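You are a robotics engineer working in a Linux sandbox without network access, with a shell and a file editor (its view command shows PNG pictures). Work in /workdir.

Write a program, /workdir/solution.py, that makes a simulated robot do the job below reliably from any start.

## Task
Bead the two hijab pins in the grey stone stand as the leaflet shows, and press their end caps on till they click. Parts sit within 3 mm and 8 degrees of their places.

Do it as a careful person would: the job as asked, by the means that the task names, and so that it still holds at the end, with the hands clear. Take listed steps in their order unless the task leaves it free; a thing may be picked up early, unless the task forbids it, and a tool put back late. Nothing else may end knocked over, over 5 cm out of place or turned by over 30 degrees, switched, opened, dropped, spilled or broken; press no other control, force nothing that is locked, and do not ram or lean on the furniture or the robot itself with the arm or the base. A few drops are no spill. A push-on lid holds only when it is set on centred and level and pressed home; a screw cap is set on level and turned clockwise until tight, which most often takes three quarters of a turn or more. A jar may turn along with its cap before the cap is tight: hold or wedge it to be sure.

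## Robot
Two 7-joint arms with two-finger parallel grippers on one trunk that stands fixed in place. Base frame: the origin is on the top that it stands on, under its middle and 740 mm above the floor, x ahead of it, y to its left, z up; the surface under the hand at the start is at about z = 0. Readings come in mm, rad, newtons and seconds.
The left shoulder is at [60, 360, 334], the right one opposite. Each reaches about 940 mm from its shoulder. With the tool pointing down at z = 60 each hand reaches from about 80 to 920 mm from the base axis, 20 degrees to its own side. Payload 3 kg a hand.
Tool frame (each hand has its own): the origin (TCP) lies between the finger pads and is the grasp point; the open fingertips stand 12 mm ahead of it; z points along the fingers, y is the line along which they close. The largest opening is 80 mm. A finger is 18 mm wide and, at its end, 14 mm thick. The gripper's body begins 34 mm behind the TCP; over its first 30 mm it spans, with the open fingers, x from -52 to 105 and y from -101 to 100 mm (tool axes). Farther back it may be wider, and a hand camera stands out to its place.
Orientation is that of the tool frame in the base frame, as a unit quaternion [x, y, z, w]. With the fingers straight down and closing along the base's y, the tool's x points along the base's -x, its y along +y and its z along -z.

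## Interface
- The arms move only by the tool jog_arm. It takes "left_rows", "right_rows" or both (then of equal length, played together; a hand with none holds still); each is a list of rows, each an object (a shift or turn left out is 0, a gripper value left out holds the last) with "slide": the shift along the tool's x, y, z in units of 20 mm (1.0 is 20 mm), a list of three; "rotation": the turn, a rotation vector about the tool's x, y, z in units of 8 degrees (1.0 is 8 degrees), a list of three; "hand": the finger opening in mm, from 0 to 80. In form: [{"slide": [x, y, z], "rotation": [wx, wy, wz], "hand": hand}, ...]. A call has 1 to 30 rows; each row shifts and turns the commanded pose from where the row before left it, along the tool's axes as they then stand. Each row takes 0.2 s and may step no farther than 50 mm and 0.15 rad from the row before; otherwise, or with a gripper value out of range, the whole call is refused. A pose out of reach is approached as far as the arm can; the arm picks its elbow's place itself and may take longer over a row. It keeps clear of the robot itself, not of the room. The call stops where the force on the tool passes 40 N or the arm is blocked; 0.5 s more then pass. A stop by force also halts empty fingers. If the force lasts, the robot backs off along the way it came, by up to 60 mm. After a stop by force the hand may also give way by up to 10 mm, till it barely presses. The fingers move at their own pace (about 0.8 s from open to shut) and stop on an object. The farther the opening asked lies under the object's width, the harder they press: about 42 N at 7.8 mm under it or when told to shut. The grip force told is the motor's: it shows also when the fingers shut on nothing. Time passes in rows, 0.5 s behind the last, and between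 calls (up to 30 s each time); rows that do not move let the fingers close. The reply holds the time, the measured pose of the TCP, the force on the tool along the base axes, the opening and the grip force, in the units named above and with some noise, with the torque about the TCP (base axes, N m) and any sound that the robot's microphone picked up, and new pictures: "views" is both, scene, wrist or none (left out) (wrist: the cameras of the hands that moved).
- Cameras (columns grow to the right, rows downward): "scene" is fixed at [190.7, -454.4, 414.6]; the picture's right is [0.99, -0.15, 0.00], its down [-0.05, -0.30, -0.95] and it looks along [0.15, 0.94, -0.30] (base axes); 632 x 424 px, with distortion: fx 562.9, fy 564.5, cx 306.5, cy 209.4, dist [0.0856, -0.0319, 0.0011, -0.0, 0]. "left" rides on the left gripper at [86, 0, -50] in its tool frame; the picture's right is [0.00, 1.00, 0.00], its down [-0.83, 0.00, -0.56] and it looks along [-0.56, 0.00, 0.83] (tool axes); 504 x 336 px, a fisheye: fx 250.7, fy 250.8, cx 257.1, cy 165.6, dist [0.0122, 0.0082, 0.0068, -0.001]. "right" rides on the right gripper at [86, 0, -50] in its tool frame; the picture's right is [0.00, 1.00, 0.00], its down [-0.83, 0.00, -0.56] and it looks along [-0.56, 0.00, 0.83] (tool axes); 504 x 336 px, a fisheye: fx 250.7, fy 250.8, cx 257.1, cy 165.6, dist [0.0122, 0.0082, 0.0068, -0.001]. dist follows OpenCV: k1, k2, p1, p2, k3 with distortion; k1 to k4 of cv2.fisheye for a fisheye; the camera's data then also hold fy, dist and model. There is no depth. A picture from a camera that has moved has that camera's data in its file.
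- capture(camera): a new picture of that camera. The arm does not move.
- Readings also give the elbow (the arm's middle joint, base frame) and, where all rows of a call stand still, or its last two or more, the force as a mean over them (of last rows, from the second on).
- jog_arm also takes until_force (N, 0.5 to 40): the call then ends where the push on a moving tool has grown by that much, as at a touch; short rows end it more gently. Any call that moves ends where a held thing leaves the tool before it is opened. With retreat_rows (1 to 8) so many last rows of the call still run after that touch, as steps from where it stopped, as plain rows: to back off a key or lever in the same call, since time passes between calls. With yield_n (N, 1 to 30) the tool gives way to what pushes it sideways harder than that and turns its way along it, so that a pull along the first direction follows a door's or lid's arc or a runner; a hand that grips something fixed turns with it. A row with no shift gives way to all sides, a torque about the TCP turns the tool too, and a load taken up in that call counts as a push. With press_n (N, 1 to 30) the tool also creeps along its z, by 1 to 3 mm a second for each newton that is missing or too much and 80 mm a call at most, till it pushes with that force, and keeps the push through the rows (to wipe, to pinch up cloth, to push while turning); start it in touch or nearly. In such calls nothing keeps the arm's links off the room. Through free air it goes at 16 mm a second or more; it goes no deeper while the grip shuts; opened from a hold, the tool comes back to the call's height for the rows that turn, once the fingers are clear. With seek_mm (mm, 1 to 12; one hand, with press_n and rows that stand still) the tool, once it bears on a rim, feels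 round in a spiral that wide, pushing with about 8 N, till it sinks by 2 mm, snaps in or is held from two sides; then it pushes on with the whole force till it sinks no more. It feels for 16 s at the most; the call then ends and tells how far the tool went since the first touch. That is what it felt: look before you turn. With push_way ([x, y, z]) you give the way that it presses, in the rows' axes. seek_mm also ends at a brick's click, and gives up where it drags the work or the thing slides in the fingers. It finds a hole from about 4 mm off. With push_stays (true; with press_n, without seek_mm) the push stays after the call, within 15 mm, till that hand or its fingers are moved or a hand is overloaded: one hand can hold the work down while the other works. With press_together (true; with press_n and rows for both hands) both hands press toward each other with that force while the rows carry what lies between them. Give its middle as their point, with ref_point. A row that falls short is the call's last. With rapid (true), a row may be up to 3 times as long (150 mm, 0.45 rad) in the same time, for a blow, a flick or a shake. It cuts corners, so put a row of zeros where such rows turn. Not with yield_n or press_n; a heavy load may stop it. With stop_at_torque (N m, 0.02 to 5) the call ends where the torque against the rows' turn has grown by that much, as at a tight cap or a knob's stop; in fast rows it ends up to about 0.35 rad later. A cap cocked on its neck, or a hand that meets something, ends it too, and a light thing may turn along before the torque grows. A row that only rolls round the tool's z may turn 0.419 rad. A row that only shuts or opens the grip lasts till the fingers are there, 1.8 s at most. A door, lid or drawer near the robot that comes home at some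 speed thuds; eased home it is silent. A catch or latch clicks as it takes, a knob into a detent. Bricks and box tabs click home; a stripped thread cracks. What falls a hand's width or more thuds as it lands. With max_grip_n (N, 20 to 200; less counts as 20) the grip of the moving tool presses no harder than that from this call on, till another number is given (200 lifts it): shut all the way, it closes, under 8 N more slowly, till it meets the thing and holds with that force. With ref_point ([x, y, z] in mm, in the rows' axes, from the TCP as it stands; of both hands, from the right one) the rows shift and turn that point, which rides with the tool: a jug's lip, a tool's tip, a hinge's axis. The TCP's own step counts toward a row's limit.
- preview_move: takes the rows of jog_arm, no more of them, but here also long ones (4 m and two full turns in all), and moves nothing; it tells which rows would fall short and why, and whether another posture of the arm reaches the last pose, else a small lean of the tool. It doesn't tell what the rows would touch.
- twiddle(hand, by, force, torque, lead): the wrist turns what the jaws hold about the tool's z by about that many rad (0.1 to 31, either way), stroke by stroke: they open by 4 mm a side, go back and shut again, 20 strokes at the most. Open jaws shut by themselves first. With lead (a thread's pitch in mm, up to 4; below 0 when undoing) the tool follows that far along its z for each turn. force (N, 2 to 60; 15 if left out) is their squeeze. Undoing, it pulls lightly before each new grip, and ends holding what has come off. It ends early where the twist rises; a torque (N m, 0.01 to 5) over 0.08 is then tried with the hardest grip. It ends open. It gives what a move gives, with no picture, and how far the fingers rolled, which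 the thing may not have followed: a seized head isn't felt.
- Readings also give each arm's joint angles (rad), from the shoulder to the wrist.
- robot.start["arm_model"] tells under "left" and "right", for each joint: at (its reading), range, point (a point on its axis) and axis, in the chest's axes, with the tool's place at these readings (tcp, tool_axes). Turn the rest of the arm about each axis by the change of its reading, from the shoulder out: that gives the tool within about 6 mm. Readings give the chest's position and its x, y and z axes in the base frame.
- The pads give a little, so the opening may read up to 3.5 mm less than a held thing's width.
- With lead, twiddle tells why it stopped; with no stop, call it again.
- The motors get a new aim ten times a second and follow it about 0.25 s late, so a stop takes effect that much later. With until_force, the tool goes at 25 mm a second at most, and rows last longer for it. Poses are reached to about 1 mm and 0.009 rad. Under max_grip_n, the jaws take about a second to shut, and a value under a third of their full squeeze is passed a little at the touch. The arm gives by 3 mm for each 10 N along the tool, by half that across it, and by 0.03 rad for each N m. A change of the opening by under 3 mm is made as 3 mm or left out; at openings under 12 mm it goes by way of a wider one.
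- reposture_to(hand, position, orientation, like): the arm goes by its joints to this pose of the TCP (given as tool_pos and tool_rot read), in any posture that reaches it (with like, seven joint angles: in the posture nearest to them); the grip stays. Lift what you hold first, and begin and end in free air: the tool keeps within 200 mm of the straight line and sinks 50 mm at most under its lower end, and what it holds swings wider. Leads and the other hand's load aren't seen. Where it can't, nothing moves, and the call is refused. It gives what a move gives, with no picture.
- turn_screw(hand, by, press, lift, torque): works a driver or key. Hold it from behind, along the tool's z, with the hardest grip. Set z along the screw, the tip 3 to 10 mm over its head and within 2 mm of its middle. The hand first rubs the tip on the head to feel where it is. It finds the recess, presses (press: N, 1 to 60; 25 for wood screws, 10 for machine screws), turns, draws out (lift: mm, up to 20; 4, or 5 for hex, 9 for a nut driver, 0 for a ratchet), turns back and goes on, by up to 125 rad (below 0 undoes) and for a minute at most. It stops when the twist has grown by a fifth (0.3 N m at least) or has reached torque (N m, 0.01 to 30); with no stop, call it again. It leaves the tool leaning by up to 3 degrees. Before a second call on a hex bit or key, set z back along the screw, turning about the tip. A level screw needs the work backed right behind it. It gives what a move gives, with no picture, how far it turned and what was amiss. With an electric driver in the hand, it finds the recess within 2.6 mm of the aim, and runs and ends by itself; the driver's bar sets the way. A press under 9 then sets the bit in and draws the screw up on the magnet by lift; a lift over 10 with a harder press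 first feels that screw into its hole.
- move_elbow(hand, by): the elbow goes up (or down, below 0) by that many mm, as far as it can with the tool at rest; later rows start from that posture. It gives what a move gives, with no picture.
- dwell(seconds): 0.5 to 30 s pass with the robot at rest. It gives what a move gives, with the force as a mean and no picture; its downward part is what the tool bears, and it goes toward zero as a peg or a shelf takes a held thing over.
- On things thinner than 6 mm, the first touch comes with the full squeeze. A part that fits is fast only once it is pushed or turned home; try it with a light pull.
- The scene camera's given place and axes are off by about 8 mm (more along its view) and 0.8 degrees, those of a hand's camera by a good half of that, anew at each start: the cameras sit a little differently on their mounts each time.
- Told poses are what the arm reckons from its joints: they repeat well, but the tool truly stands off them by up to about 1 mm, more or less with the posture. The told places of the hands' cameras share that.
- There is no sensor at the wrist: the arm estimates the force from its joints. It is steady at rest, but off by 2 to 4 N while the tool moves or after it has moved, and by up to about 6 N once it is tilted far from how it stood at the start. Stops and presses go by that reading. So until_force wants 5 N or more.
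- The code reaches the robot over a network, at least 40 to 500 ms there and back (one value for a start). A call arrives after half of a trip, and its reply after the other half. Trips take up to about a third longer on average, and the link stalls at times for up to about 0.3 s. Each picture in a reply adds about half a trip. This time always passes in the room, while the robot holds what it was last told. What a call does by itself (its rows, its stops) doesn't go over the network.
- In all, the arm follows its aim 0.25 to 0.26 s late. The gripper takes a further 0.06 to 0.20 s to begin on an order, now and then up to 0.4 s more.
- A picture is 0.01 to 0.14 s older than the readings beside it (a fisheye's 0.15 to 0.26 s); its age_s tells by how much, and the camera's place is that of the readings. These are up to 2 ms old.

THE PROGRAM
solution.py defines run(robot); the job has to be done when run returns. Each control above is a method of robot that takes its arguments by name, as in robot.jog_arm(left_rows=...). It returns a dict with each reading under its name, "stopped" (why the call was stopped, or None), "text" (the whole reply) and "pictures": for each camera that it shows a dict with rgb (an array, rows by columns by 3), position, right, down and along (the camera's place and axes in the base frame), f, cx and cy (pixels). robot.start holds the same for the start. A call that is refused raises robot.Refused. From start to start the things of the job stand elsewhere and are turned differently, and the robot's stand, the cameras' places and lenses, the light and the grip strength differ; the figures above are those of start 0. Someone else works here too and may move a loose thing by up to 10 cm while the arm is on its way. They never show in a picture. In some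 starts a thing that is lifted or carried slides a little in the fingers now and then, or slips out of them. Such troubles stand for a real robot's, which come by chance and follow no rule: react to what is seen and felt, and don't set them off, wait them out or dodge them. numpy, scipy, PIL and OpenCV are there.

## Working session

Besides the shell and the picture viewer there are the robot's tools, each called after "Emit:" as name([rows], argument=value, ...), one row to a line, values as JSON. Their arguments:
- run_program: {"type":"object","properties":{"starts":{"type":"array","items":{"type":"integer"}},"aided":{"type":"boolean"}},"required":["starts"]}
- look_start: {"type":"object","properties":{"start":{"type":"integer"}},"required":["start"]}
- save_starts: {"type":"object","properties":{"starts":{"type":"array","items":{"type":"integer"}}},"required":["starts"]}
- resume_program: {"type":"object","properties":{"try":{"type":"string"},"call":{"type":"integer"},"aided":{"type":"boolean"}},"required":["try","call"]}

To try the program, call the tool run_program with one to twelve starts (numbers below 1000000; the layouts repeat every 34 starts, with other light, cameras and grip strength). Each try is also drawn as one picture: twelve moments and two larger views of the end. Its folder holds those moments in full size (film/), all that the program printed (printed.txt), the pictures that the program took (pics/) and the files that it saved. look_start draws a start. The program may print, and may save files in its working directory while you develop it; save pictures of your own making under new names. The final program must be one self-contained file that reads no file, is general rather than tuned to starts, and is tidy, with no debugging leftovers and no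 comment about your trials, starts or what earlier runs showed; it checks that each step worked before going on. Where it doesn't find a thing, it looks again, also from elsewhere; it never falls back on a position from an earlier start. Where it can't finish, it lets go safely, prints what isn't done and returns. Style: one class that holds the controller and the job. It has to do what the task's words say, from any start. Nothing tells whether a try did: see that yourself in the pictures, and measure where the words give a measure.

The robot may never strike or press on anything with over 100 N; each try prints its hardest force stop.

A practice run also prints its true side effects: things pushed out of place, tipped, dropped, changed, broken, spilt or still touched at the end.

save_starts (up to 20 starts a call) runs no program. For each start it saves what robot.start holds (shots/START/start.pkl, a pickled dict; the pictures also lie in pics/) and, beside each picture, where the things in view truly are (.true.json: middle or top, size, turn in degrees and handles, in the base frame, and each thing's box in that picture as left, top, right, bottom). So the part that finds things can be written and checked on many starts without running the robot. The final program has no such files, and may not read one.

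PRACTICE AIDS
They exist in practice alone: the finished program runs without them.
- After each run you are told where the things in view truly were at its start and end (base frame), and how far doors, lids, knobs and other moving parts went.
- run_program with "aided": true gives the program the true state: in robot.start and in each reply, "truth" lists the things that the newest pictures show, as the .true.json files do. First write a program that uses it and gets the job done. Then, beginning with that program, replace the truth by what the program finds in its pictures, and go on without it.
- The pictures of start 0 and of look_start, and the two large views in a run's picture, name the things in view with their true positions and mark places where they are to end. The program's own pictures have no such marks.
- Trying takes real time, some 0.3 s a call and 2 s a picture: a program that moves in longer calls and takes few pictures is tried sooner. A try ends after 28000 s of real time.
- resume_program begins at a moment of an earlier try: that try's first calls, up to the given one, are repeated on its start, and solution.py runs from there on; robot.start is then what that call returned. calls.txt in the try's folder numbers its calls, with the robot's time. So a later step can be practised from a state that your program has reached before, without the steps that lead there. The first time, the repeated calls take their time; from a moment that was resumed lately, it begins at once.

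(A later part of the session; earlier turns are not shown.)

```bash
cd /workdir; ls; wc -l src/* dev/*; cat src/a_head.py src/b_see.py
```

```text
__pycache__
dev
out
pics
runs
shots
solution.py
src
start0
tools
   141 src/a_head.py
   319 src/b_see.py
   179 src/c_plan.py
   172 src/d_move.py
   223 src/e_know.py
   304 src/f_job.py
     2 dev/build.py
     8 dev/ed.py
    52 dev/feas.py
    91 dev/hook.py
    40 dev/lib.py
     1 dev/mk.sh
    17 dev/sum.py
    23 dev/t_col.py
    21 dev/t_self.py
    16 dev/t_self2.py
    16 dev/t_self3.py
    24 dev/t_survey.py
    12 dev/v.py
    46 dev/v0.py
    39 dev/v1.py
    38 dev/v2.py
    25 dev/v3.py
    29 dev/x1.py
    23 dev/x2.py
  1861 total
"""Bead two hijab pins in the stone stand and press their end caps on.

Lengths are in mm and in the base frame. A hand's stance is a heading (the bearing
from the fingers to its camera) and a tilt (camera side raised), both in degrees.
"""
from types import SimpleNamespace

import cv2
import numpy as np
from scipy.ndimage import gaussian_filter1d, maximum_filter
from scipy.optimize import least_squares, linear_sum_assignment
from scipy.sparse.csgraph import dijkstra
from scipy.spatial.distance import cdist
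from scipy.spatial.transform import Rotation

# The leaflet's steps: both pins, the beads layer by layer, both caps.
STEPS = [("pin", "gold", "gold"), ("pin", "silver", "silver"),
         ("bead", "green", "gold"), ("bead", "blue", "silver"),
         ("bead", "white", "gold"), ("bead", "pink", "silver"),
         ("bead", "red", "gold"), ("bead", "black", "silver"),
         ("bead", "white", "gold"),
         ("cap", "gold", "gold"), ("cap", "silver", "silver")]

# Sizes. A profile lists (radius, height) about a part's middle.
PIN_LENGTH = {"gold": 104.0, "silver": 94.0}
PIN_BELOW_COLLAR, COLLAR_HEIGHT, PIN_RADIUS = 47.0, 9.0, 1.4
HEIGHT = {"bead": 10.0, "cap": 14.0}
PROFILE = {"bead": np.array([(4, 5), (6, 4.6), (7, 3.3), (7.5, 1.2),
                             (7.5, -1.2), (7, -3.3), (6, -4.6), (4, -5)]),
           "cap": np.array([(0, 7), (2.3, 6.55), (4.2, 5.25), (5.5, 3.3), (6, 1), (6, -6.3), (5.5, -7)])}
BORE_RADIUS = 2.1
STAND = dict(size=(110, 55, 52), pitch=56, ring=11, hue=(0.04, 0.01))
BLOCK = dict(size=(100, 60, 50), pitch=48, ring=10, hue=(0.36, 0.56))
BOARD = dict(size=(220, 115, 5), ring=0)
ROLL_RADIUS, ROLL_HEIGHT = 24.0, 92.0
LEAFLET_WIDTH, LEAFLET_DEPTH, LEAFLET_SLOPE = 420.0, 193.0, 65.0
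WALL_GAP, RING_RISE = 19.0, 0.0

# Colours are brightness, red minus green and yellow minus blue; a hue is the last two over the first.
OPPONENT = np.array([[1 / 3, 1 / 3, 1 / 3], [1.2, -1.2, 0], [0.6, 0.6, -1.2]])
TABLE_RGB, TABLE_HUE = (1.15, 1.0, 0.87), (0.18, 0.24)
# How each part looks: log brightness against its surroundings, hue, unevenness.
LOOKS = {"green": (-0.32, -0.60, 0.11, 0.11), "white": (0.53, 0.08, 0.12, 0.07), "red": (-0.27, 1.12, 0.55, 0.10),
         "blue": (-0.19, -0.19, -0.71, 0.09), "pink": (0.29, 0.50, 0.18, 0.09), "black": (-0.77, 0.10, 0.10, 0.13),
         "gold": (-0.35, 0.51, 1.06, 0.34), "silver": (-0.02, 0.11, 0.14, 0.32)}

# The arms. The left one mirrors the right one. Links and hand are spheres (x, y, z, radius).
HANDS = ("left", "right")
SHOULDER = {"left": np.array([60, 360, 334.0]), "right": np.array([60, -360, 334.0])}
SIGN = {"left": np.array([-1, 1, -1, 1, -1, 1, -1]), "right": np.ones(7)}
LOW = np.array([-2.862, -1.728, -2.862, 0.105, -2.862, -0.576, -3.648])
HIGH = np.array([2.862, 1.728, 2.862, 3.037, 2.862, 3.124, 2.077])
UPPER_ARM, FOREARM, WRIST = np.array([82.5, 0, 316]), np.array([-82.5, 0, 384]), np.array([-88, 0, 207.0])
LINKS = [
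    np.r_[np.linspace((0, 0, -334, 76), (0, 0, -190, 58), 5), np.linspace((0, 0, -150, 57), (0, 0, -40, 57), 3),
          [(-50, 0, -300, 80), (-80, 0, -300, 70)]],
    np.r_[np.linspace((0, -72, 0, 58), (0, 72, 0, 58), 4), [(0, -35, -60, 57)]],
    np.r_[np.linspace((0, 0, 80, 60), (0, 0, 230, 58), 4), [(40, 25, 275, 58)],
          np.linspace((82.5, -55, 316, 57), (82.5, 55, 316, 57), 3)],
    np.r_[[(-40, -25, 45, 58)], np.linspace((-82.5, 0, 100, 58), (-82.5, 0, 170, 58), 3)],
    np.r_[np.linspace((0, 35, -175, 45), (0, 78, -110, 32), 3), [(0, 88, -65, 32), (0, 88, -30, 38)],
          np.linspace((0, -5, 0, 48), (0, 82, 0, 48), 4)],
    np.r_[[(-45, 0, 0, 46)], np.linspace((-88, 0, -40, 44), (-88, 0, 65, 46), 4)]]
PALM = np.array(
    [(0, y, z, 25) for y in np.linspace(-79, 79, 7) for z in (-58, -88)]
    + [(x, y, -38, 5) for x in (-18, 18) for y in np.linspace(-97, 97, 11)]
    + [(-48, y, z, 5) for y in (-15, 15) for z in (-48, -82)]
    + [(x, y, z, 0) for x, z in ((106, -41), (116, -58), (116, -86)) for y in (-16, 16)]
    + [(-32, 0, -63, 21), (40, 0, -72, 20), (68, 0, -68, 20), (91, 0, -69, 23), (0, 0, -130, 47), (0, 0, -162, 47)]
    + [(0, y, -138, 26) for y in (-72, -45, 45, 72)])
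FINGER = np.array([(x, y, 12, 0) for x in (-9, 9) for y in (0, 7, 14)]
                  + [(x, 7, z, 7) for x in (-3, 3) for z in (4, -4)] + [(0, 14, -14, 13), (0, 15, -27, 14)])
# The robot will not bring an arm into these spheres round its mast and its two bases.
KEEP_OUT = np.array([(-45, 0, z, 92 if z < 150 else 72) for z in range(0, 800, 50)]
                    + [(60, y, z, 101 if z < 150 else 75) for y in (-360, 360) for z in (60, 85, 115, 140, 200, 240, 280)])
PARK = {"left": ((330, 385, 520), 185, 20), "right": ((330, -170, 360), 215, 25)}
# Where the hands look over the table from: (x, y, z) and heading, the cameras facing down.
LOOKOUTS = {"left": [((290, 400, 240), 195), ((440, 410, 230), 215), ((550, 370, 240), 165),
                     ((540, 170, 240), 190), ((390, 190, 230), 135), ((230, 170, 230), 150)],
            "right": [((300, 40, 230), 215), ((470, 30, 230), 265), ((450, 220, 230), 200), ((260, 230, 230), 255)]}
# The offsets, ahead and sideways, at which a hole is felt for.
SPIRAL = np.array([(0, 0), (1, 0), (-1, 0), (0, 1), (0, -1), (0.9, 0.9), (-0.9, -0.9), (0.9, -0.9), (-0.9, 0.9),
                   (2, 0), (-2, 0), (0, 0), (1.9, 0.9), (-1.9, -0.9), (1.9, -0.9), (-1.9, 0.9), (3, 0), (-3, 0)])
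ESCAPES = np.array([(0, 0, 190), (110, 0, 110), (0, -110, 110.0)])
CAMERA_POS, CAMERA_AXIS = np.array([86, 0, -50.0]), np.array([-0.56, 0, 0.83])
OPEN = 24.0
UP = np.array([0, 0, 1.0])


def unit(v):
    return v / (np.linalg.norm(v, axis=-1, keepdims=True) + 1e-9)


def flat(v):
    return v * np.array([1, 1, 0])


def circle(n):
    angle = np.arange(n) * 2 * np.pi / n
    return np.stack([np.cos(angle), np.sin(angle)], -1)


def turn(axis, angle):
    """Rotation matrices about y or z, for any array of angles in rad."""
    i, j = (2, 0) if axis == "y" else (0, 1)
    out = np.tile(np.eye(3), np.shape(angle) + (1, 1))
    out[..., i, i] = out[..., j, j] = np.cos(angle)
    out[..., j, i], out[..., i, j] = np.sin(angle), -np.sin(angle)
    return out


def stance(heading, tilt):
    return turn("z", np.radians(heading + 180)) @ turn("y", np.radians(tilt)) @ np.diag([-1.0, 1, -1])


def solid(centre, half, rot=np.eye(3), radius=0.0, weight=1.0):
    """A box whose upright edges are rounded outward by radius; weight scales distances to it."""
    return np.r_[centre, half, np.ravel(rot), radius, weight]


TABLE = solid((400, 0, -50), (2000, 2000, 50), weight=12)


class Setback(RuntimeError):
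    """A step did not work out and has to be tried afresh."""


class PinBeader:
    """The two arms, what they have seen of the table, and the job."""

    def __init__(self, robot):
        self.robot, self.state = robot, robot.start
        self.mount = {hand: np.zeros(6) for hand in HANDS}
        self.gain = {hand: np.ones(3) for hand in HANDS}
        self.marks, self.barred, self.tuned = [], [], set()
        self.room = [TABLE, solid((500, 0, 0), (350, 2000, 130)), solid((0, 1045, 0), (2000, 500, 2000))]
        self.stand = self.block = self.board = self.held = None
        self.parts = [SimpleNamespace(kind=kind, colour=colour, metal=metal, pos=None, axis=UP, last_seen=None,
                                      views=[], box=None, done=False) for kind, colour, metal in STEPS]
        self.pins = {part.metal: part for part in self.parts if part.kind == "pin"}

    # ------------------------------------------------------------------ pictures

    def look(self, hand):
        """A picture from a hand at rest."""
        self.state = self.robot.dwell(seconds=0.5)
        return self.view(hand, self.robot.capture(camera=hand)["pictures"][hand])

    def view(self, hand, picture):
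        view = SimpleNamespace(
            hand=hand, pos=np.array(picture["position"], float),
            axes=np.array([picture["right"], picture["down"], picture["along"]], float),
            centre=np.array([picture["cx"], picture["cy"]]), focal=np.array([picture["f"], picture["fy"]]),
            lens=np.r_[picture["dist"][::-1], 1], rgb=cv2.GaussianBlur(picture["rgb"].astype(np.float32), (0, 0), 0.6))
        self.develop(view)
        return view

    def develop(self, view):
        view.img = (view.rgb * self.gain[view.hand] @ OPPONENT.T).astype(np.float32)

    def balance(self, views):
        """Take out each camera's brightness and colour cast, going by the table top."""
        points = self.grid(0, 8)[22:64, 30:80]
        for hand in HANDS:
            table = [self.sample(v.rgb, self.project(v, points))[self.sees(v, points)] for v in views if v.hand == hand]
            self.gain[hand] = TABLE_RGB / np.median(np.concatenate(table), 0)
        for view in views:
            self.develop(view)

    def camera(self, view):
        """The camera's place and axes, corrected for how it sits on its mount."""
        mount = self.mount[view.hand]
        return view.pos + mount[:3] @ view.axes, cv2.Rodrigues(mount[3:])[0] @ view.axes

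    def project(self, view, points):
        pos, axes = self.camera(view)
        local = (points - pos) @ axes.T
        r = np.hypot(local[..., 0], local[..., 1]) + 1e-9
        angle = np.arctan2(r, local[..., 2])
        return view.centre + view.focal * local[..., :2] * (angle * np.polyval(view.lens, angle ** 2) / r)[..., None]

    def sees(self, view, points, far=480):
        """Whether points are in the picture, near enough and not behind the fingers."""
        pixels = self.project(view, points)
        u, v = pixels[..., 0], pixels[..., 1]
        return ((u > 5) & (u < 498) & (v > 5) & (v < 232) & (np.linalg.norm(pixels - view.centre, axis=-1) < 262)
                & (np.linalg.norm(points - view.pos, axis=-1) < far))

    @staticmethod
    def sample(image, pixels):
        grid = pixels.astype(np.float32).reshape(-1, pixels.shape[-2], 2)
        values = cv2.remap(image, grid, None, cv2.INTER_LINEAR, borderMode=cv2.BORDER_REPLICATE)
        return values.reshape(pixels.shape[:-1] + image.shape[2:])

    @staticmethod
    def contrast(a, b):
        return np.linalg.norm(a - b, axis=-1) / (a[..., 0] + b[..., 0] + 0.3)

    @staticmethod
    def hue(colour):
        return colour[..., 1:] / (colour[..., :1] + 0.02)

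    @staticmethod
    def grid(z, step):
        x, y = np.meshgrid(np.arange(-20, 700, step), np.arange(-130, 740, step), indexing="ij")
        return np.dstack([x, y, np.full(x.shape, float(z))])

    def top_view(self, views, z):
        """A map of the level z: what stands at that height is sharp in it."""
        points = self.grid(z, 2)
        seen = np.array([self.sees(v, points, 560) for v in views])[..., None]
        layers = np.sort(np.where(seen, [self.sample(v.img, self.project(v, points)) for v in views], np.inf), 0)
        count = seen.sum(0, keepdims=True)
        middle = sum(np.take_along_axis(layers, np.maximum(count - k, 0) // 2, 0)[0] for k in (0, 1)) / 2
        return points, np.where(count[0] > 0, middle, OPPONENT @ TABLE_RGB).astype(np.float32)

    # ------------------------------------------------------------------ calibration

    def sighting(self, view, point):
        """The ray on which a view shows a point, in the camera's own axes."""
        pos, axes = self.camera(view)
        return view, unit(axes @ (point - pos))

    def on_level(self, sighting, z):
        view, ray = sighting
        pos, axes = self.camera(view)
        ray = ray @ axes
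        return pos + ray * (z - pos[2]) / ray[2]

    def calibrate(self):
        """Fit the cameras' mounts, and the marks' places, to all sightings of the marks."""
        seen = [(k, view, ray, mark.blur) for k, mark in enumerate(self.marks) for view, ray in mark.sightings]
        if not seen:
            return
        which, rays, blur = (np.array([s[i] for s in seen]) for i in (0, 2, 3))
        arm = np.array([HANDS.index(s[1].hand) for s in seen])
        pos, axes = np.array([s[1].pos for s in seen]), np.array([s[1].axes for s in seen])
        height, doubt = np.array([(mark.height, mark.doubt) for mark in self.marks]).T
        spread = np.array([4, 4, 8, 0.008, 0.008, 0.008])

        def misfit(x):
            mounts, points = x[:12].reshape(2, 6) * spread, x[12:].reshape(-1, 3)
            local = np.einsum("nij,nj->ni", axes, points[which] - pos) - mounts[arm, :3]
            local = Rotation.from_rotvec(mounts[arm, 3:]).apply(local)
            reach = np.linalg.norm(local, axis=1, keepdims=True)
            off = (local - rays * reach) / np.hypot(0.25, blur[:, None] * reach / 250)
            return np.r_[x[:12], (points[:, 2] - height) / doubt, off.ravel()]

        start = np.concatenate([self.mount[hand] / spread for hand in HANDS] + [mark.pos for mark in self.marks])
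        x = least_squares(misfit, start, loss="soft_l1", max_nfev=25).x
        self.mount = dict(zip(HANDS, x[:12].reshape(2, 6) * spread))
        for mark, point in zip(self.marks, x[12:].reshape(-1, 3)):
            mark.pos = point

    # ------------------------------------------------------------------ fitting outlines

    @staticmethod
    def search(score, start, span, rounds=8, count=240):
        """Maximise a score of many guesses at once by sampling ever closer round the best."""
        rng = np.random.default_rng(0)
        guesses = start + np.array(span) * rng.uniform(-1, 1, (4 * count, len(span)))
        guesses[0] = start
        for _ in range(rounds):
            scores = score(guesses)
            elite = guesses[np.argsort(-scores)[:count // 12]]
            parents = elite[(rng.random(count) ** 2 * len(elite)).astype(int)]
            guesses = np.r_[elite, parents + 0.6 * elite.std(0) * rng.normal(size=parents.shape)]
        return elite[0], float(scores.max())

    @staticmethod
    def fan(axis, count):
        """Evenly spread directions square to an axis."""
        a = unit(np.cross(axis, (0.31, 0.57, 0.76)))
        ring = circle(count)
        return a[..., None, :] * ring[:, :1] + np.cross(axis, a)[..., None, :] * ring[:, 1:]

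    def edges(self, view, points, normals):
        """How clearly the picture changes across each point of an outline."""
        pixels = self.project(view, points)
        across = unit(self.project(view, points + 0.3 * normals) - pixels)
        return np.sqrt(self.contrast(self.sample(view.img, pixels + across), self.sample(view.img, pixels - across)))

    def rim(self, view, centres, radius, axes=UP):
        normals = self.fan(axes, 24)
        return self.edges(view, centres[:, None] + radius * normals, normals).mean(1)

    def part_score(self, view, kind, centres, axes, between=None):
        """How well a bead or cap shows at each pose; between is the line of fingers that hide its sides."""
        sight = unit(centres - self.camera(view)[0])
        normals = self.fan(sight, 32)
        along = np.einsum("hnk,hk->hn", normals, axes)[..., None]
        outward = normals - along * axes[:, None]
        width = np.linalg.norm(outward, axis=-1, keepdims=True)
        widest = PROFILE[kind][np.argmax(width * PROFILE[kind][:, 0] + along * PROFILE[kind][:, 1], -1)]
        outline = centres[:, None] + widest[..., 1:] * axes[:, None] + widest[..., :1] * unit(outward)
        weight = np.ones(outline.shape[:2]) if between is None else np.clip(4.5 - 5 * abs(normals @ between), 0, 1)
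        score = (self.edges(view, outline, normals) * weight).sum(1) / weight.sum(1)
        if kind == "bead":
            facing = -(sight * axes).sum(1)
            mouth = centres + np.sign(facing)[:, None] * axes * HEIGHT[kind] / 2
            score += 0.5 * np.minimum(abs(facing) / 0.4, 1) * (self.rim(view, mouth, BORE_RADIUS, axes) - 0.25)
        return score

    def box_score(self, view, box, poses):
        """How well a box's top edge, and its two rings if it has any, show at each (x, y, yaw)."""
        half, steps = np.array(box.size) / 2, np.linspace(-0.9, 0.9, 12)
        normals = np.repeat([(1, 0, 0), (-1, 0, 0), (0, 1, 0), (0, -1, 0)], len(steps), 0)
        outline = (normals + np.cross(UP, normals) * np.tile(steps, 4)[:, None]) * half
        rot = np.swapaxes(turn("z", poses[:, 2]), 1, 2)
        top = np.c_[poses[:, :2], np.full(len(poses), box.size[2])]
        points = top[:, None] + outline @ rot
        seen = self.sees(view, points, 560)
        score = (self.edges(view, points, normals @ rot) * seen).sum(1) / np.maximum(seen.sum(1), 12)
        for side in (-1, 1) if box.ring else ():
            centres = top + side * box.pitch / 2 * rot[:, 0]
            score += 0.5 * self.rim(view, centres, box.ring) * self.sees(view, centres, 560)
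        return score

    def colour(self, views, point, radius):
        """Brightness against the surroundings, hue and unevenness of a round patch."""
        found = []
        for view in views:
            ring = self.fan(unit(point - view.pos), 16)
            inner = self.sample(view.img, self.project(view, point + ring * np.array([0.8, 1])[:, None, None] * radius))
            inner = inner.reshape(-1, 3)
            outer = self.sample(view.img, self.project(view, point + ring * 13))
            middle = np.median(inner, 0)
            found.append([np.log((middle[0] + 0.02) / (np.median(outer[:, 0]) + 0.02)), *self.hue(middle),
                          inner[:, 0].std() / (middle[0] + 0.1)])
        return np.median(found, 0)

    # ------------------------------------------------------------------ finding things

    def discs(self, view, z, radius, step, on_table):
        """Round patches of a given size at the level z in one view, as (score, sighting)."""
        points = self.grid(z, step)
        top = self.sample(view.img, self.project(view, points))
        soft = cv2.GaussianBlur(top, (0, 0), 1.0)
        plain = np.clip(2 - np.linalg.norm(self.hue(soft) - TABLE_HUE, axis=-1) / 0.09, 0, 1).astype(np.float32)

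        def shifted(image, by):
            return cv2.warpAffine(image, np.array([[1, 0, -by[1] / step], [0, 1, -by[0] / step]]),
                                  image.shape[1::-1], borderMode=cv2.BORDER_REPLICATE)

        change, around = [], []
        for way in circle(12):
            outside = shifted(soft, way * (radius + 4))
            change.append(np.maximum(self.contrast(shifted(top, way * (radius - 2.5)), outside),
                                     0.7 * self.contrast(shifted(top, way * (radius - 5)), outside)))
            around.append(shifted(plain, way * (radius + 7)))
        score = np.sqrt(np.sort(change, 0)[1:6]).mean(0) * (np.sort(around, 0)[4:8].mean(0) if on_table else 1)
        score = cv2.GaussianBlur(score, (0, 0), 1.0)
        peaks = (score == maximum_filter(score, int(2 * radius / step) | 1)) & (score > 0.2) & self.sees(view, points)
        return [(s, self.sighting(view, point)) for s, point in zip(score[peaks], points[peaks])]

    def gather(self, hits, views, z, reach):
        """Marks where most of the views that cover a spot agree on a patch."""
        hits = sorted(hits, key=lambda hit: -hit[0])
        points = np.array([self.on_level(hit[1], z) for hit in hits]).reshape(-1, 3)
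        left, marks = np.ones(len(hits), bool), []
        for k, point in enumerate(points):
            if not left[k]:
                continue
            for _ in range(2):
                near = left & (np.linalg.norm(points - point, axis=1) <= reach)
                point = points[near].mean(0)
            left &= ~near
            sightings = list({id(hits[j][1][0]): hits[j][1] for j in np.nonzero(near)[0][::-1]}.values())
            if len(sightings) >= max(2, 0.45 * sum(self.sees(view, point) for view in views)):
                marks.append(SimpleNamespace(pos=point, height=z, doubt=2.5, blur=0.8, sightings=sightings))
        return marks

    @staticmethod
    def rectangle(points, feature, limit, size, allowed):
        """The (x, y, yaw) at which a feature rises most all round a rectangle; no edge counts over limit."""
        slope = np.array(np.gradient(cv2.GaussianBlur(feature.astype(np.float32), (0, 0), 1.0)))
        slope *= limit / np.maximum(np.hypot(*slope), limit)
        source = -(np.gradient(slope[0], axis=0) + np.gradient(slope[1], axis=1)).astype(np.float32)
        offsets = 2.0 * np.moveaxis(np.mgrid[-64:65, -64:65], 0, -1)
        best = (-np.inf,)
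        for yaw in np.radians(np.arange(0, 180, 2)):
            inside = (np.array(size[:2]) / 2 - abs(offsets @ turn("z", yaw)[:2, :2])).min(-1)
            fit = cv2.filter2D(source, -1, np.clip(inside / 2 + 0.5, 0, 1).astype(np.float32)) * allowed
            best = max(best, (fit.max(), *points.reshape(-1, 3)[fit.argmax(), :2], yaw))
        return np.array(best[1:])

    def fit_box(self, box, views, span):
        pose, score = self.search(lambda p: sum(self.box_score(v, box, p) for v in views) / len(views),
                                  np.r_[box.pos[:2], box.yaw], (span, span, span / 70))
        return np.r_[pose[:2], 0], pose[2], score

    def find_box(self, shape, views):
        """The stand, the block or the board; a ringed box's yaw points from its gold to its silver end."""
        box = SimpleNamespace(**shape)
        points, top = self.top_view(views, box.size[2])
        if box.ring:
            feature, limit = np.exp(-((self.hue(top) - box.hue) ** 2).sum(-1) / 0.03), 0.12
        else:
            feature, limit = np.log(top[..., 0] + 0.05), 0.015
        allowed = self.clearance(np.dstack([points, 0 * points[..., 0]])[:, :, None], self.room[1:]) > 10
        x, y, box.yaw = self.rectangle(points, feature, limit, box.size, allowed)
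        box.pos = np.array([x, y, 0])
        views = [v for v in views if self.sees(v, box.pos + box.size[2] * UP, 560)]
        if not views:
            return None
        box.pos, box.yaw, box.score = self.fit_box(box, views, 6)
        if box.ring:
            lift, radius = (0, 8.5) if shape is STAND else (6, 3.5)
            gold, silver = (self.yellowness(views, self.seat(box, metal) + lift * UP, radius) for metal in PIN_LENGTH)
            box.yaw += np.pi * (gold < silver)
        return box if box.score > (0.5 if box.ring else 0.15) else None

    @staticmethod
    def seat(box, metal):
        """The middle of a box's ring for the gold or the silver pin."""
        return box.pos + turn("z", box.yaw) @ (box.pitch / (-2 if metal == "gold" else 2), 0, box.size[2])

    def yellowness(self, views, point, radius):
        ring = point + radius * self.fan(UP, 16)
        return np.mean([np.median(self.hue(self.sample(v.img, self.project(v, ring)))[:, 1]) for v in views])

    def find_room(self, views):
        """The table, the wall on the left, the leaflets ahead and the other job's things on the right."""
        points, top = self.top_view(views, 0)
        x, y, light = points[:, 0, 0], points[0, :, 1], np.log(top[..., 0] + 0.05)
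        drop = gaussian_filter1d(np.median(np.gradient(light[(x > 130) & (x < 480)], axis=1), 0), 1.5)
        edge = y[np.argmin(np.where((y > 450) & (y < 725), drop, 0))]

        rise = np.clip(np.gradient(light, axis=0), 0, 0.15).astype(np.float32)
        ahead = x[(x > 440) & (x < 670)]
        best = (-1,)
        for slant in np.arange(-0.16, 0.16, 0.01):
            lines = np.dstack(np.broadcast_arrays(np.arange(len(y)), (ahead[:, None] - slant * (y - 300) - x[0]) / 2))
            fit = cv2.blur(self.sample(rise, lines), (int(LEAFLET_WIDTH / 2), 1), borderType=cv2.BORDER_CONSTANT)
            fit *= (y > edge - 400) & (y < edge - LEAFLET_WIDTH / 2 + 20)
            i, j = np.unravel_index(fit.argmax(), fit.shape)
            best = max(best, (fit.max(), ahead[i] - slant * (y[j] - 300), y[j], slant))
        foot = np.array([best[1], best[2], 0])
        face = turn("z", best[3]) @ turn("y", np.radians(90 - LEAFLET_SLOPE))
        self.room = [TABLE, solid((400, edge + WALL_GAP + 500, 0), (2000, 500, 2000)),
                     solid(foot + face @ (96, 0, 130), (100, LEAFLET_WIDTH / 2 + 8, 180), face),
                     solid((foot[0] + LEAFLET_DEPTH + 500, 0, 0), (500, 2000, 2000))]

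        hits = [hit for view in views for hit in self.discs(view, ROLL_HEIGHT, ROLL_RADIUS, 3.0, False)]
        rolls = []
        for mark in self.gather(hits, views, ROLL_HEIGHT, 8):
            near = [v for v in views if self.sees(v, mark.pos)] or views
            pos, score = self.search(lambda p: sum(self.rim(v, p, ROLL_RADIUS) for v in near) / len(near),
                                     mark.pos, (5, 5, 0), 5, 120)
            if pos[0] < foot[0] - 40 and pos[1] < edge - 400:
                rolls.append((pos[0], pos[1], score if len(near) > 2 else 0.8 * score))
        plain = [roll for roll in rolls if roll[2] > 0.31]
        if not plain:
            raise Setback("the rolled hijabs are not in sight")
        far, row, _ = np.max(plain, 0)
        near = min(roll[0] for roll in rolls if roll[2] > 0.31 or (roll[2] > 0.17 and abs(roll[1] - row) < 8))
        self.room += [solid(((near + far) / 2, row - 500, 0), ((far - near) / 2, 500, ROLL_HEIGHT + 3), radius=ROLL_RADIUS + 3),
                      solid((far + 300, row - 510, 0), (300, 500, 70)),
                      solid((foot[0] + 190, row - 510, 0), (200, 500, 270))]
```

```bash
cd /workdir; cat src/c_plan.py src/d_move.py
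```

```text
    # ------------------------------------------------------------------ kinematics

    @staticmethod
    def forward(hand, joints):
        """Tool position, tool rotation and link frames for one posture or many."""
        q = np.moveaxis(joints * SIGN[hand], -1, 0)
        swivel = turn("z", q[0])
        upper = swivel @ turn("y", q[1]) @ turn("z", q[2])
        lower = upper @ turn("y", q[3])
        roll = lower @ turn("z", q[4])
        bend = roll @ turn("y", q[5])
        elbow = SHOULDER[hand] + upper @ UPPER_ARM
        wrist = elbow + lower @ FOREARM
        shoulder = np.broadcast_to(SHOULDER[hand], elbow.shape)
        frames = [(shoulder, turn("z", 0 * q[0])), (shoulder, swivel), (shoulder, upper),
                  (elbow, lower), (wrist, roll), (wrist, bend)]
        return wrist + bend @ WRIST, bend @ turn("z", q[6]), frames

    @staticmethod
    def inverse(hand, pos, rot, count=90):
        """Elbow-up postures that reach a pose, swept over the last joint."""
        q7 = np.linspace(LOW[6], HIGH[6], count) * SIGN[hand][6]
        bend = rot @ turn("z", -q7)
        reach = pos - bend @ WRIST - SHOULDER[hand]
        a, b = np.linalg.norm(UPPER_ARM), np.linalg.norm(FOREARM)
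        found = []
        with np.errstate(invalid="ignore", divide="ignore"):
            q4 = (np.arccos(((reach ** 2).sum(1) - a * a - b * b) / (2 * a * b))
                  + np.arcsin(UPPER_ARM[0] / a) - np.arcsin(FOREARM[0] / b))
            span = turn("y", -q4) @ UPPER_ARM + FOREARM
            x, _, z = np.einsum("nij,ni->jn", bend, reach)
            for side in (1, -1):
                q6 = (np.arctan2(-x, z) + side * np.arccos(span[:, 2] / np.hypot(x, z)) + 1.5) % (2 * np.pi) - 1.5
                roll = bend @ turn("y", -q6)
                u, v, _ = np.einsum("nij,ni->jn", roll, reach)
                q5 = np.arctan2(-v / span[:, 0], u / span[:, 0])
                upper = roll @ turn("z", -q5) @ turn("y", -q4)
                for s in (1, -1):
                    found.append(np.stack([np.arctan2(s * upper[:, 1, 2], s * upper[:, 0, 2]),
                                           s * np.arccos(upper[:, 2, 2]),
                                           np.arctan2(s * upper[:, 2, 1], -s * upper[:, 2, 0]), q4, q5, q6, q7], -1))
            q = np.concatenate(found) * SIGN[hand]
            return q[np.all((q > LOW + 0.03) & (q < HIGH - 0.03), 1) & (abs(q[:, 2]) < 2) & (abs(q[:, 1]) < 1.6)]

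    def follow(self, hand, joints, shift):
        """The postures through which the arm passes when it is jogged by a shift."""
        count = int(np.linalg.norm(shift) // 12) + 1
        path = [joints]
        for _ in range(count):
            pos, rot, _ = self.forward(hand, path[-1] + 1e-4 * np.eye(8, 7, -1))
            jacobian = np.c_[(pos[1:] - pos[0]) / 1000, Rotation.from_matrix(rot[1:] @ rot[0].T).as_rotvec()].T / 1e-4
            path.append(path[-1] + np.linalg.pinv(jacobian) @ np.r_[shift / count / 1000, 0, 0, 0])

    # ------------------------------------------------------------------ keeping clear

    @staticmethod
    def placed(spheres, pos, rot):
        centres = pos[..., None, :] + spheres[:, :3] @ np.swapaxes(rot, -1, -2)
        return np.concatenate([centres, np.broadcast_to(spheres[:, 3:], centres.shape[:-1] + (1,))], -1)

    @staticmethod
    def gripper(*gaps):
        finger = np.concatenate([FINGER + (0, gap / 2, 0, 0) for gap in gaps])
        return np.r_[PALM, finger, finger * (1, -1, 1, 1)]

    def body(self, hand, joints, tool):
        """Spheres of an arm, link by link, with those of the tool last."""
        pos, rot, frames = self.forward(hand, joints)
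        mirror = (1, SIGN[hand][0], 1, 1)
        return [self.placed(link * mirror, *frame) for link, frame in zip(LINKS, frames)] + [self.placed(tool, pos, rot)]

    def obstacles(self, without=()):
        """Everything known to stand on the table, as solids."""
        out = list(self.room)
        if self.board is not None:
            out.append(solid(self.board.pos, np.array(self.board.size) * (0.5, 0.5, 1), turn("z", self.board.yaw), 1, 12))
        for box in (self.stand, self.block):
            if box is not None:
                half = np.array(box.size) / 2
                out.append(solid(box.pos + half[2] * UP, half + 1, turn("z", box.yaw)))
        for part in self.parts:
            if part.pos is None or any(part is other for other in without):
                continue
            if part.kind == "pin":
                reach = PIN_LENGTH[part.colour] / 2
                middle = part.pos + part.axis * (reach - PIN_BELOW_COLLAR)
                rot = np.c_[self.fan(part.axis, 4)[:2].T, part.axis]
                out.append(solid(middle, (0, 0, reach + 6), rot, radius=8))
            else:
                out.append(solid(part.pos, (0, 0, 7), radius=9))
        return np.array(out)

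    @staticmethod
    def clearance(spheres, solids):
        """Least weighted distance from each set of spheres to the solids."""
        least = np.full(spheres.shape[:-1], np.inf)
        for s in solids:
            d = abs((spheres[..., :3] - s[:3]) @ s[6:15].reshape(3, 3)) - s[3:6]
            beside = np.hypot(np.maximum(d[..., 0], 0), np.maximum(d[..., 1], 0)) - s[15]
            beside += np.minimum(np.maximum(d[..., 0], d[..., 1]), 0)
            distance = np.hypot(np.maximum(beside, 0), np.maximum(d[..., 2], 0))
            distance += np.minimum(np.maximum(beside, d[..., 2]), 0)
            least = np.minimum(least, (distance - spheres[..., 3]) * s[16])
        return least.min(-1)

    @staticmethod
    def apart(spheres, others):
        """Least distance from each set of spheres to some other spheres."""
        least = (cdist(spheres[..., :3].reshape(-1, 3), others[:, :3]) - others[:, 3]).min(1)
        return (least.reshape(spheres.shape[:-1]) - spheres[..., 3]).min(-1)

    def arm_clearance(self, hand, joints, tool, solids, other_joints):
        """For each posture, the room left to the solids, the arm's own links and the other arm."""
        other = HANDS[hand == "left"]
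        links = self.body(hand, joints, tool)
        front = np.concatenate([*links[4:-1], links[-1][:, tool[:, 3] > 0]], 1)
        own = [self.apart(a, b) - 16 for a, b in zip(front, np.concatenate(links[1:3], 1))]
        return np.min([self.clearance(np.concatenate(links[2:-1], 1), solids) - 6, self.clearance(links[-1], solids),
                       self.apart(np.concatenate([links[3], front], 1), KEEP_OUT), own,
                       self.apart(np.concatenate(links[2:], 1), np.concatenate(self.body(other, other_joints, PALM)[1:])) - 14], 0)

    # ------------------------------------------------------------------ planning

    @staticmethod
    def strain(q):
        """How ill a posture suits fine work: near joint limits, twisted or stretched."""
        slack = np.minimum(q - LOW, HIGH - q) / (0.4, 0.4, 0.4, 0.15, 0.4, 0.4, 0.3)
        return ((np.maximum(1 - slack, 0) ** 2).sum(-1) + 0.15 * (abs(q[..., 2]) + abs(q[..., 4]))
                + 1.5 * np.maximum(1.1 - q[..., 3], 0))

    def parked(self, hand):
        pos, heading, tilt = PARK[hand]
        q = self.inverse(hand, np.array(pos), stance(heading, tilt))
        return q[self.strain(q).argmin()]

    def approach(self, hand, point, tilt, hold, rise, gaps=(OPEN,), without=(), headings=range(0, 360, 10)):
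        """The best stance for bringing the tool's point hold straight down onto a point, or None."""
        solids, tool = self.obstacles(without), self.gripper(*gaps)
        other = self.parked(HANDS[hand == "left"])
        headings = np.array([h for h in headings if not any(
            hand == b[0] and tilt == b[1] and abs((h - b[2] + 180) % 360 - 180) < 25
            and np.linalg.norm(point - b[3]) < 15 for b in self.barred)], float)
        rots = stance(headings, tilt)
        tcps = point - rots @ hold
        spheres = self.placed(tool, tcps, rots)
        room = np.minimum(self.clearance(spheres, solids), self.apart(spheres[:, tool[:, 3] > 0], KEEP_OUT))
        options = []
        for k in np.nonzero(room > 0)[0]:
            q = self.inverse(hand, tcps[k], rots[k])
            cost = self.strain(q) + 0.04 * abs(q - self.joints(hand)).sum(1) + 2 * max(1 - room[k] / 20, 0) ** 2
            options += [(c, k, posture) for c, posture in zip(cost, q)]
        options.sort(key=lambda option: option[0])
        best = None
        for first in range(0, len(options), 60):
            batch = options[first:first + 60]
            free = self.arm_clearance(hand, np.array([o[2] for o in batch]), PALM, solids, other)
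            for (cost, k, q), space in zip(batch, free):
                if space <= 0 or (best and cost + max(1 - space / 25, 0) ** 2 >= best.cost):
                    continue
                path = self.follow(hand, q, rise * UP)
                space = self.arm_clearance(hand, path, PALM, solids, other).min()
                cost += max(1 - space / 25, 0) ** 2 + self.strain(path).max() - self.strain(q)
                smooth = abs(np.diff(path, axis=0)).max() < 0.15
                within = np.all((path > LOW + 0.02) & (path < HIGH - 0.02))
                if space > 0 and smooth and within and (best is None or cost < best.cost):
                    best = SimpleNamespace(hand=hand, heading=headings[k], tilt=tilt, rot=rots[k], hold=hold,
                                           point=point, rise=rise, gap=max(gaps), above=path[-1], cost=cost)
            if best and best.cost < batch[-1][0]:
                break
        return best

    @staticmethod
    def pinch(tilt, depth):
        """Where between the pads a point lies that is depth above the fingers' lowest corner."""
        sin, cos = np.sin(np.radians(tilt)), np.cos(np.radians(tilt))
        x = -np.clip(tilt / 5.5, -6, 6)
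        return np.array([x, 0, 12 - (depth - (9 - abs(x)) * abs(sin)) / cos])

    def load(self, hand):
        """Spheres of the hand as it is now, with what it carries."""
        tool = self.gripper(self.gap(hand))
        if self.held is None or self.held.hand != hand:
            return tool
        reach = np.linspace(-PIN_BELOW_COLLAR, 50, 9) if self.held.part.kind == "pin" else np.zeros(1)
        return np.r_[tool, np.c_[self.held.pos + np.outer(reach, self.held.axis), np.full(len(reach), 8)]]

    def route(self, hand, goal):
        """Postures that lead clear of everything to a goal, joined by straight lines in joint space."""
        start, tool, other = self.joints(hand), self.load(hand), self.joints(HANDS[hand == "left"])
        solids = self.obstacles([self.held.part] if self.held else [])
        solids[:, 16] = 1

        def room(q):
            return self.arm_clearance(hand, q, tool, solids, other)

        ends = np.array([start, goal])
        given = room(ends) - 1.5

        def free(a, b):
            q = np.linspace(a, b, int(abs(b - a).max() / 0.025) + 2)
            return np.all(room(q) >= np.minimum(14, (given + 20 * cdist(q, ends)).min(1)))

        if free(start, goal):
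            return ends
        rng = np.random.default_rng(len(self.barred))
        anchors = np.array([start, goal, self.parked(hand)])
        extra = np.concatenate(
            [self.follow(hand, q, shift)[3::4] for q in ends for shift in ESCAPES]
            + [rng.dirichlet((1, 1, 0.6), 70) @ anchors + 0.25 * rng.normal(size=(70, 7)), anchors[2:]])
        extra = extra[np.all((extra > LOW + 0.05) & (extra < HIGH - 0.05), 1)]
        nodes = np.r_[ends, extra[room(extra) > 5]]
        tools = self.forward(hand, nodes)[0]
        length = cdist(nodes, nodes) + cdist(tools, tools) / 150 + 0.3
        length[0, 1] = length[1, 0] = np.inf
        cleared = set()
        for _ in range(250):
            before = dijkstra(length, indices=1, return_predecessors=True)[1]
            if before[0] < 0:
                break
            path = [0]
            while path[-1] != 1:
                path.append(before[path[-1]])
            for a, b in zip(path, path[1:]):
                if (a, b) not in cleared and not free(nodes[a], nodes[b]):
                    length[a, b] = length[b, a] = np.inf
                    break
                cleared.add((a, b))
            else:
                return nodes[path]
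        raise Setback(f"no clear way for the {hand} arm")

    # ------------------------------------------------------------------ moving

    def joints(self, hand):
        return np.array(self.state[f"{hand}_joint angles"])

    def pose(self, hand):
        return np.array(self.state[f"{hand}_tool_pos"]), Rotation.from_quat(self.state[f"{hand}_tool_rot"]).as_matrix()

    def gap(self, hand):
        return self.state[f"{hand}_finger_gap"]

    def check_grip(self):
        """Notice a part that has left the fingers."""
        held = self.held
        if held and (self.gap(held.hand) < held.gap / 2 or "left the tool" in (self.state["stopped"] or "")):
            self.held, held.part.pos, held.part.box = None, None, None
            held.part.last_seen = flat(self.pose(held.hand)[0])
            raise Setback(f"the {held.part.colour} {held.part.kind} slipped from the fingers")

    def travel(self, hand, goal):
        """Take an arm to a posture, with the other arm out of the way."""
        other = HANDS[hand == "left"]
        rest = self.parked(other)
        if np.linalg.norm(self.forward(other, rest)[0] - self.pose(other)[0]) > 30:
            self.swing(other, rest)
        self.swing(hand, goal)

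    def swing(self, hand, goal):
        path = self.route(hand, goal)
        for a, b in zip(path, path[1:]):
            for q in np.linspace(a, b, int(abs(b - a).max() / 1.1) + 2)[1:]:
                pos, rot, _ = self.forward(hand, q)
                try:
                    self.state = self.robot.reposture_to(hand=hand, position=pos.tolist(), like=q.tolist(),
                                                         orientation=Rotation.from_matrix(rot).as_quat().tolist())
                except self.robot.Refused as refusal:
                    raise Setback(f"the {hand} arm refused a move: {refusal}")
                self.check_grip()
                if self.state["stopped"] or abs(self.joints(hand) - q).max() > 0.3:
                    raise Setback(f"the {hand} arm did not get through: {self.state['stopped']}")

    def jog(self, hand, pos, rot, step=30.0, touch=None, slack=5):
        """Move in a straight line. With touch (N) it may end early, and tells whether it did."""
        for _ in range(2):
            here, now = self.pose(hand)
            twist = Rotation.from_matrix(now.T @ rot).as_rotvec()
            count = int(min(max(np.linalg.norm(pos - here) / step, np.linalg.norm(twist) / 0.1), 29)) + 1
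            turned = Rotation.from_rotvec(np.outer(np.arange(count) / count, twist)).as_matrix()
            rows = [{"slide": ((pos - here) @ now @ part / count / 20).tolist(),
                     "rotation": (np.degrees(twist) / count / 8).tolist()} for part in turned]
            self.state = self.robot.jog_arm(**{f"{hand}_rows": rows}, **({"until_force": touch} if touch else {}))
            self.check_grip()
            if self.state["stopped"]:
                if touch:
                    return True
                break
            if np.linalg.norm(self.pose(hand)[0] - pos) <= slack:
                return False
        raise Setback(f"the {hand} hand fell short of its aim")

    def settle(self, hand, pos, rot, within):
        """Creep onto a pose until the joints' friction leaves no more than a given error."""
        for _ in range(6):
            if np.linalg.norm(self.pose(hand)[0] - pos) <= within:
                break
            self.jog(hand, pos, rot)

    def can_shift(self, hand, shift):
        path = self.follow(hand, self.joints(hand), shift)
        room = self.arm_clearance(hand, path, self.load(hand), self.obstacles([self.held.part] if self.held else []),
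                                  self.joints(HANDS[hand == "left"]))
        return np.all((path[1:] > LOW + 0.015) & (path[1:] < HIGH - 0.015)) and room.min() > min(room[0] - 1, 3)

    def fingers(self, hand, gap):
        if gap == 0 or abs(self.gap(hand) - gap) > 2:
            self.state = self.robot.jog_arm(**{f"{hand}_rows": [{"hand": float(gap)}]})

    def hover(self, plan):
        """Go to the top of a planned approach."""
        try:
            if self.held is None:
                self.fingers(plan.hand, OPEN)
            self.travel(plan.hand, plan.above)
        except Setback:
            self.bar(plan)
            raise

    def bar(self, plan):
        self.barred.append((plan.hand, plan.tilt, plan.heading, plan.point))

    def two_looks(self, plan):
        """Pictures from a little to either side, drawn back so that the fingers do not hide what is below."""
        hand = plan.hand
        pos, rot = self.pose(hand)
        back = -np.clip(8 + 0.35 * plan.tilt, 0, 24) * unit(flat(rot[:, 0]))
        views = []
        for side in (rot[:, 1], -rot[:, 1]):
            for shift in (back + 22 * side, back + 10 * side, back + 16 * side + 20 * UP, back, 10 * side, 0 * UP):
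                if self.can_shift(hand, pos + shift - self.pose(hand)[0]):
                    self.jog(hand, pos + shift, rot, slack=50)
                    break
            views.append(self.look(hand))
        return views

    def look_at(self, point, distance, hands, count):
        """Pictures of a point from a few different sides."""
        hold = CAMERA_POS + distance * CAMERA_AXIS
        for hand in hands:
            views, headings = [], np.arange(0, 360, 15)
            for tilt in (30, 15, 40, 25, 5):
                plan = self.approach(hand, point, tilt, hold, 5, headings=headings)
                if plan and len(views) < count:
                    self.hover(plan)
                    views.append(self.look(hand))
                    headings = headings[abs((headings - plan.heading + 180) % 360 - 180) > 35]
            if views:
                return views
        return []
```

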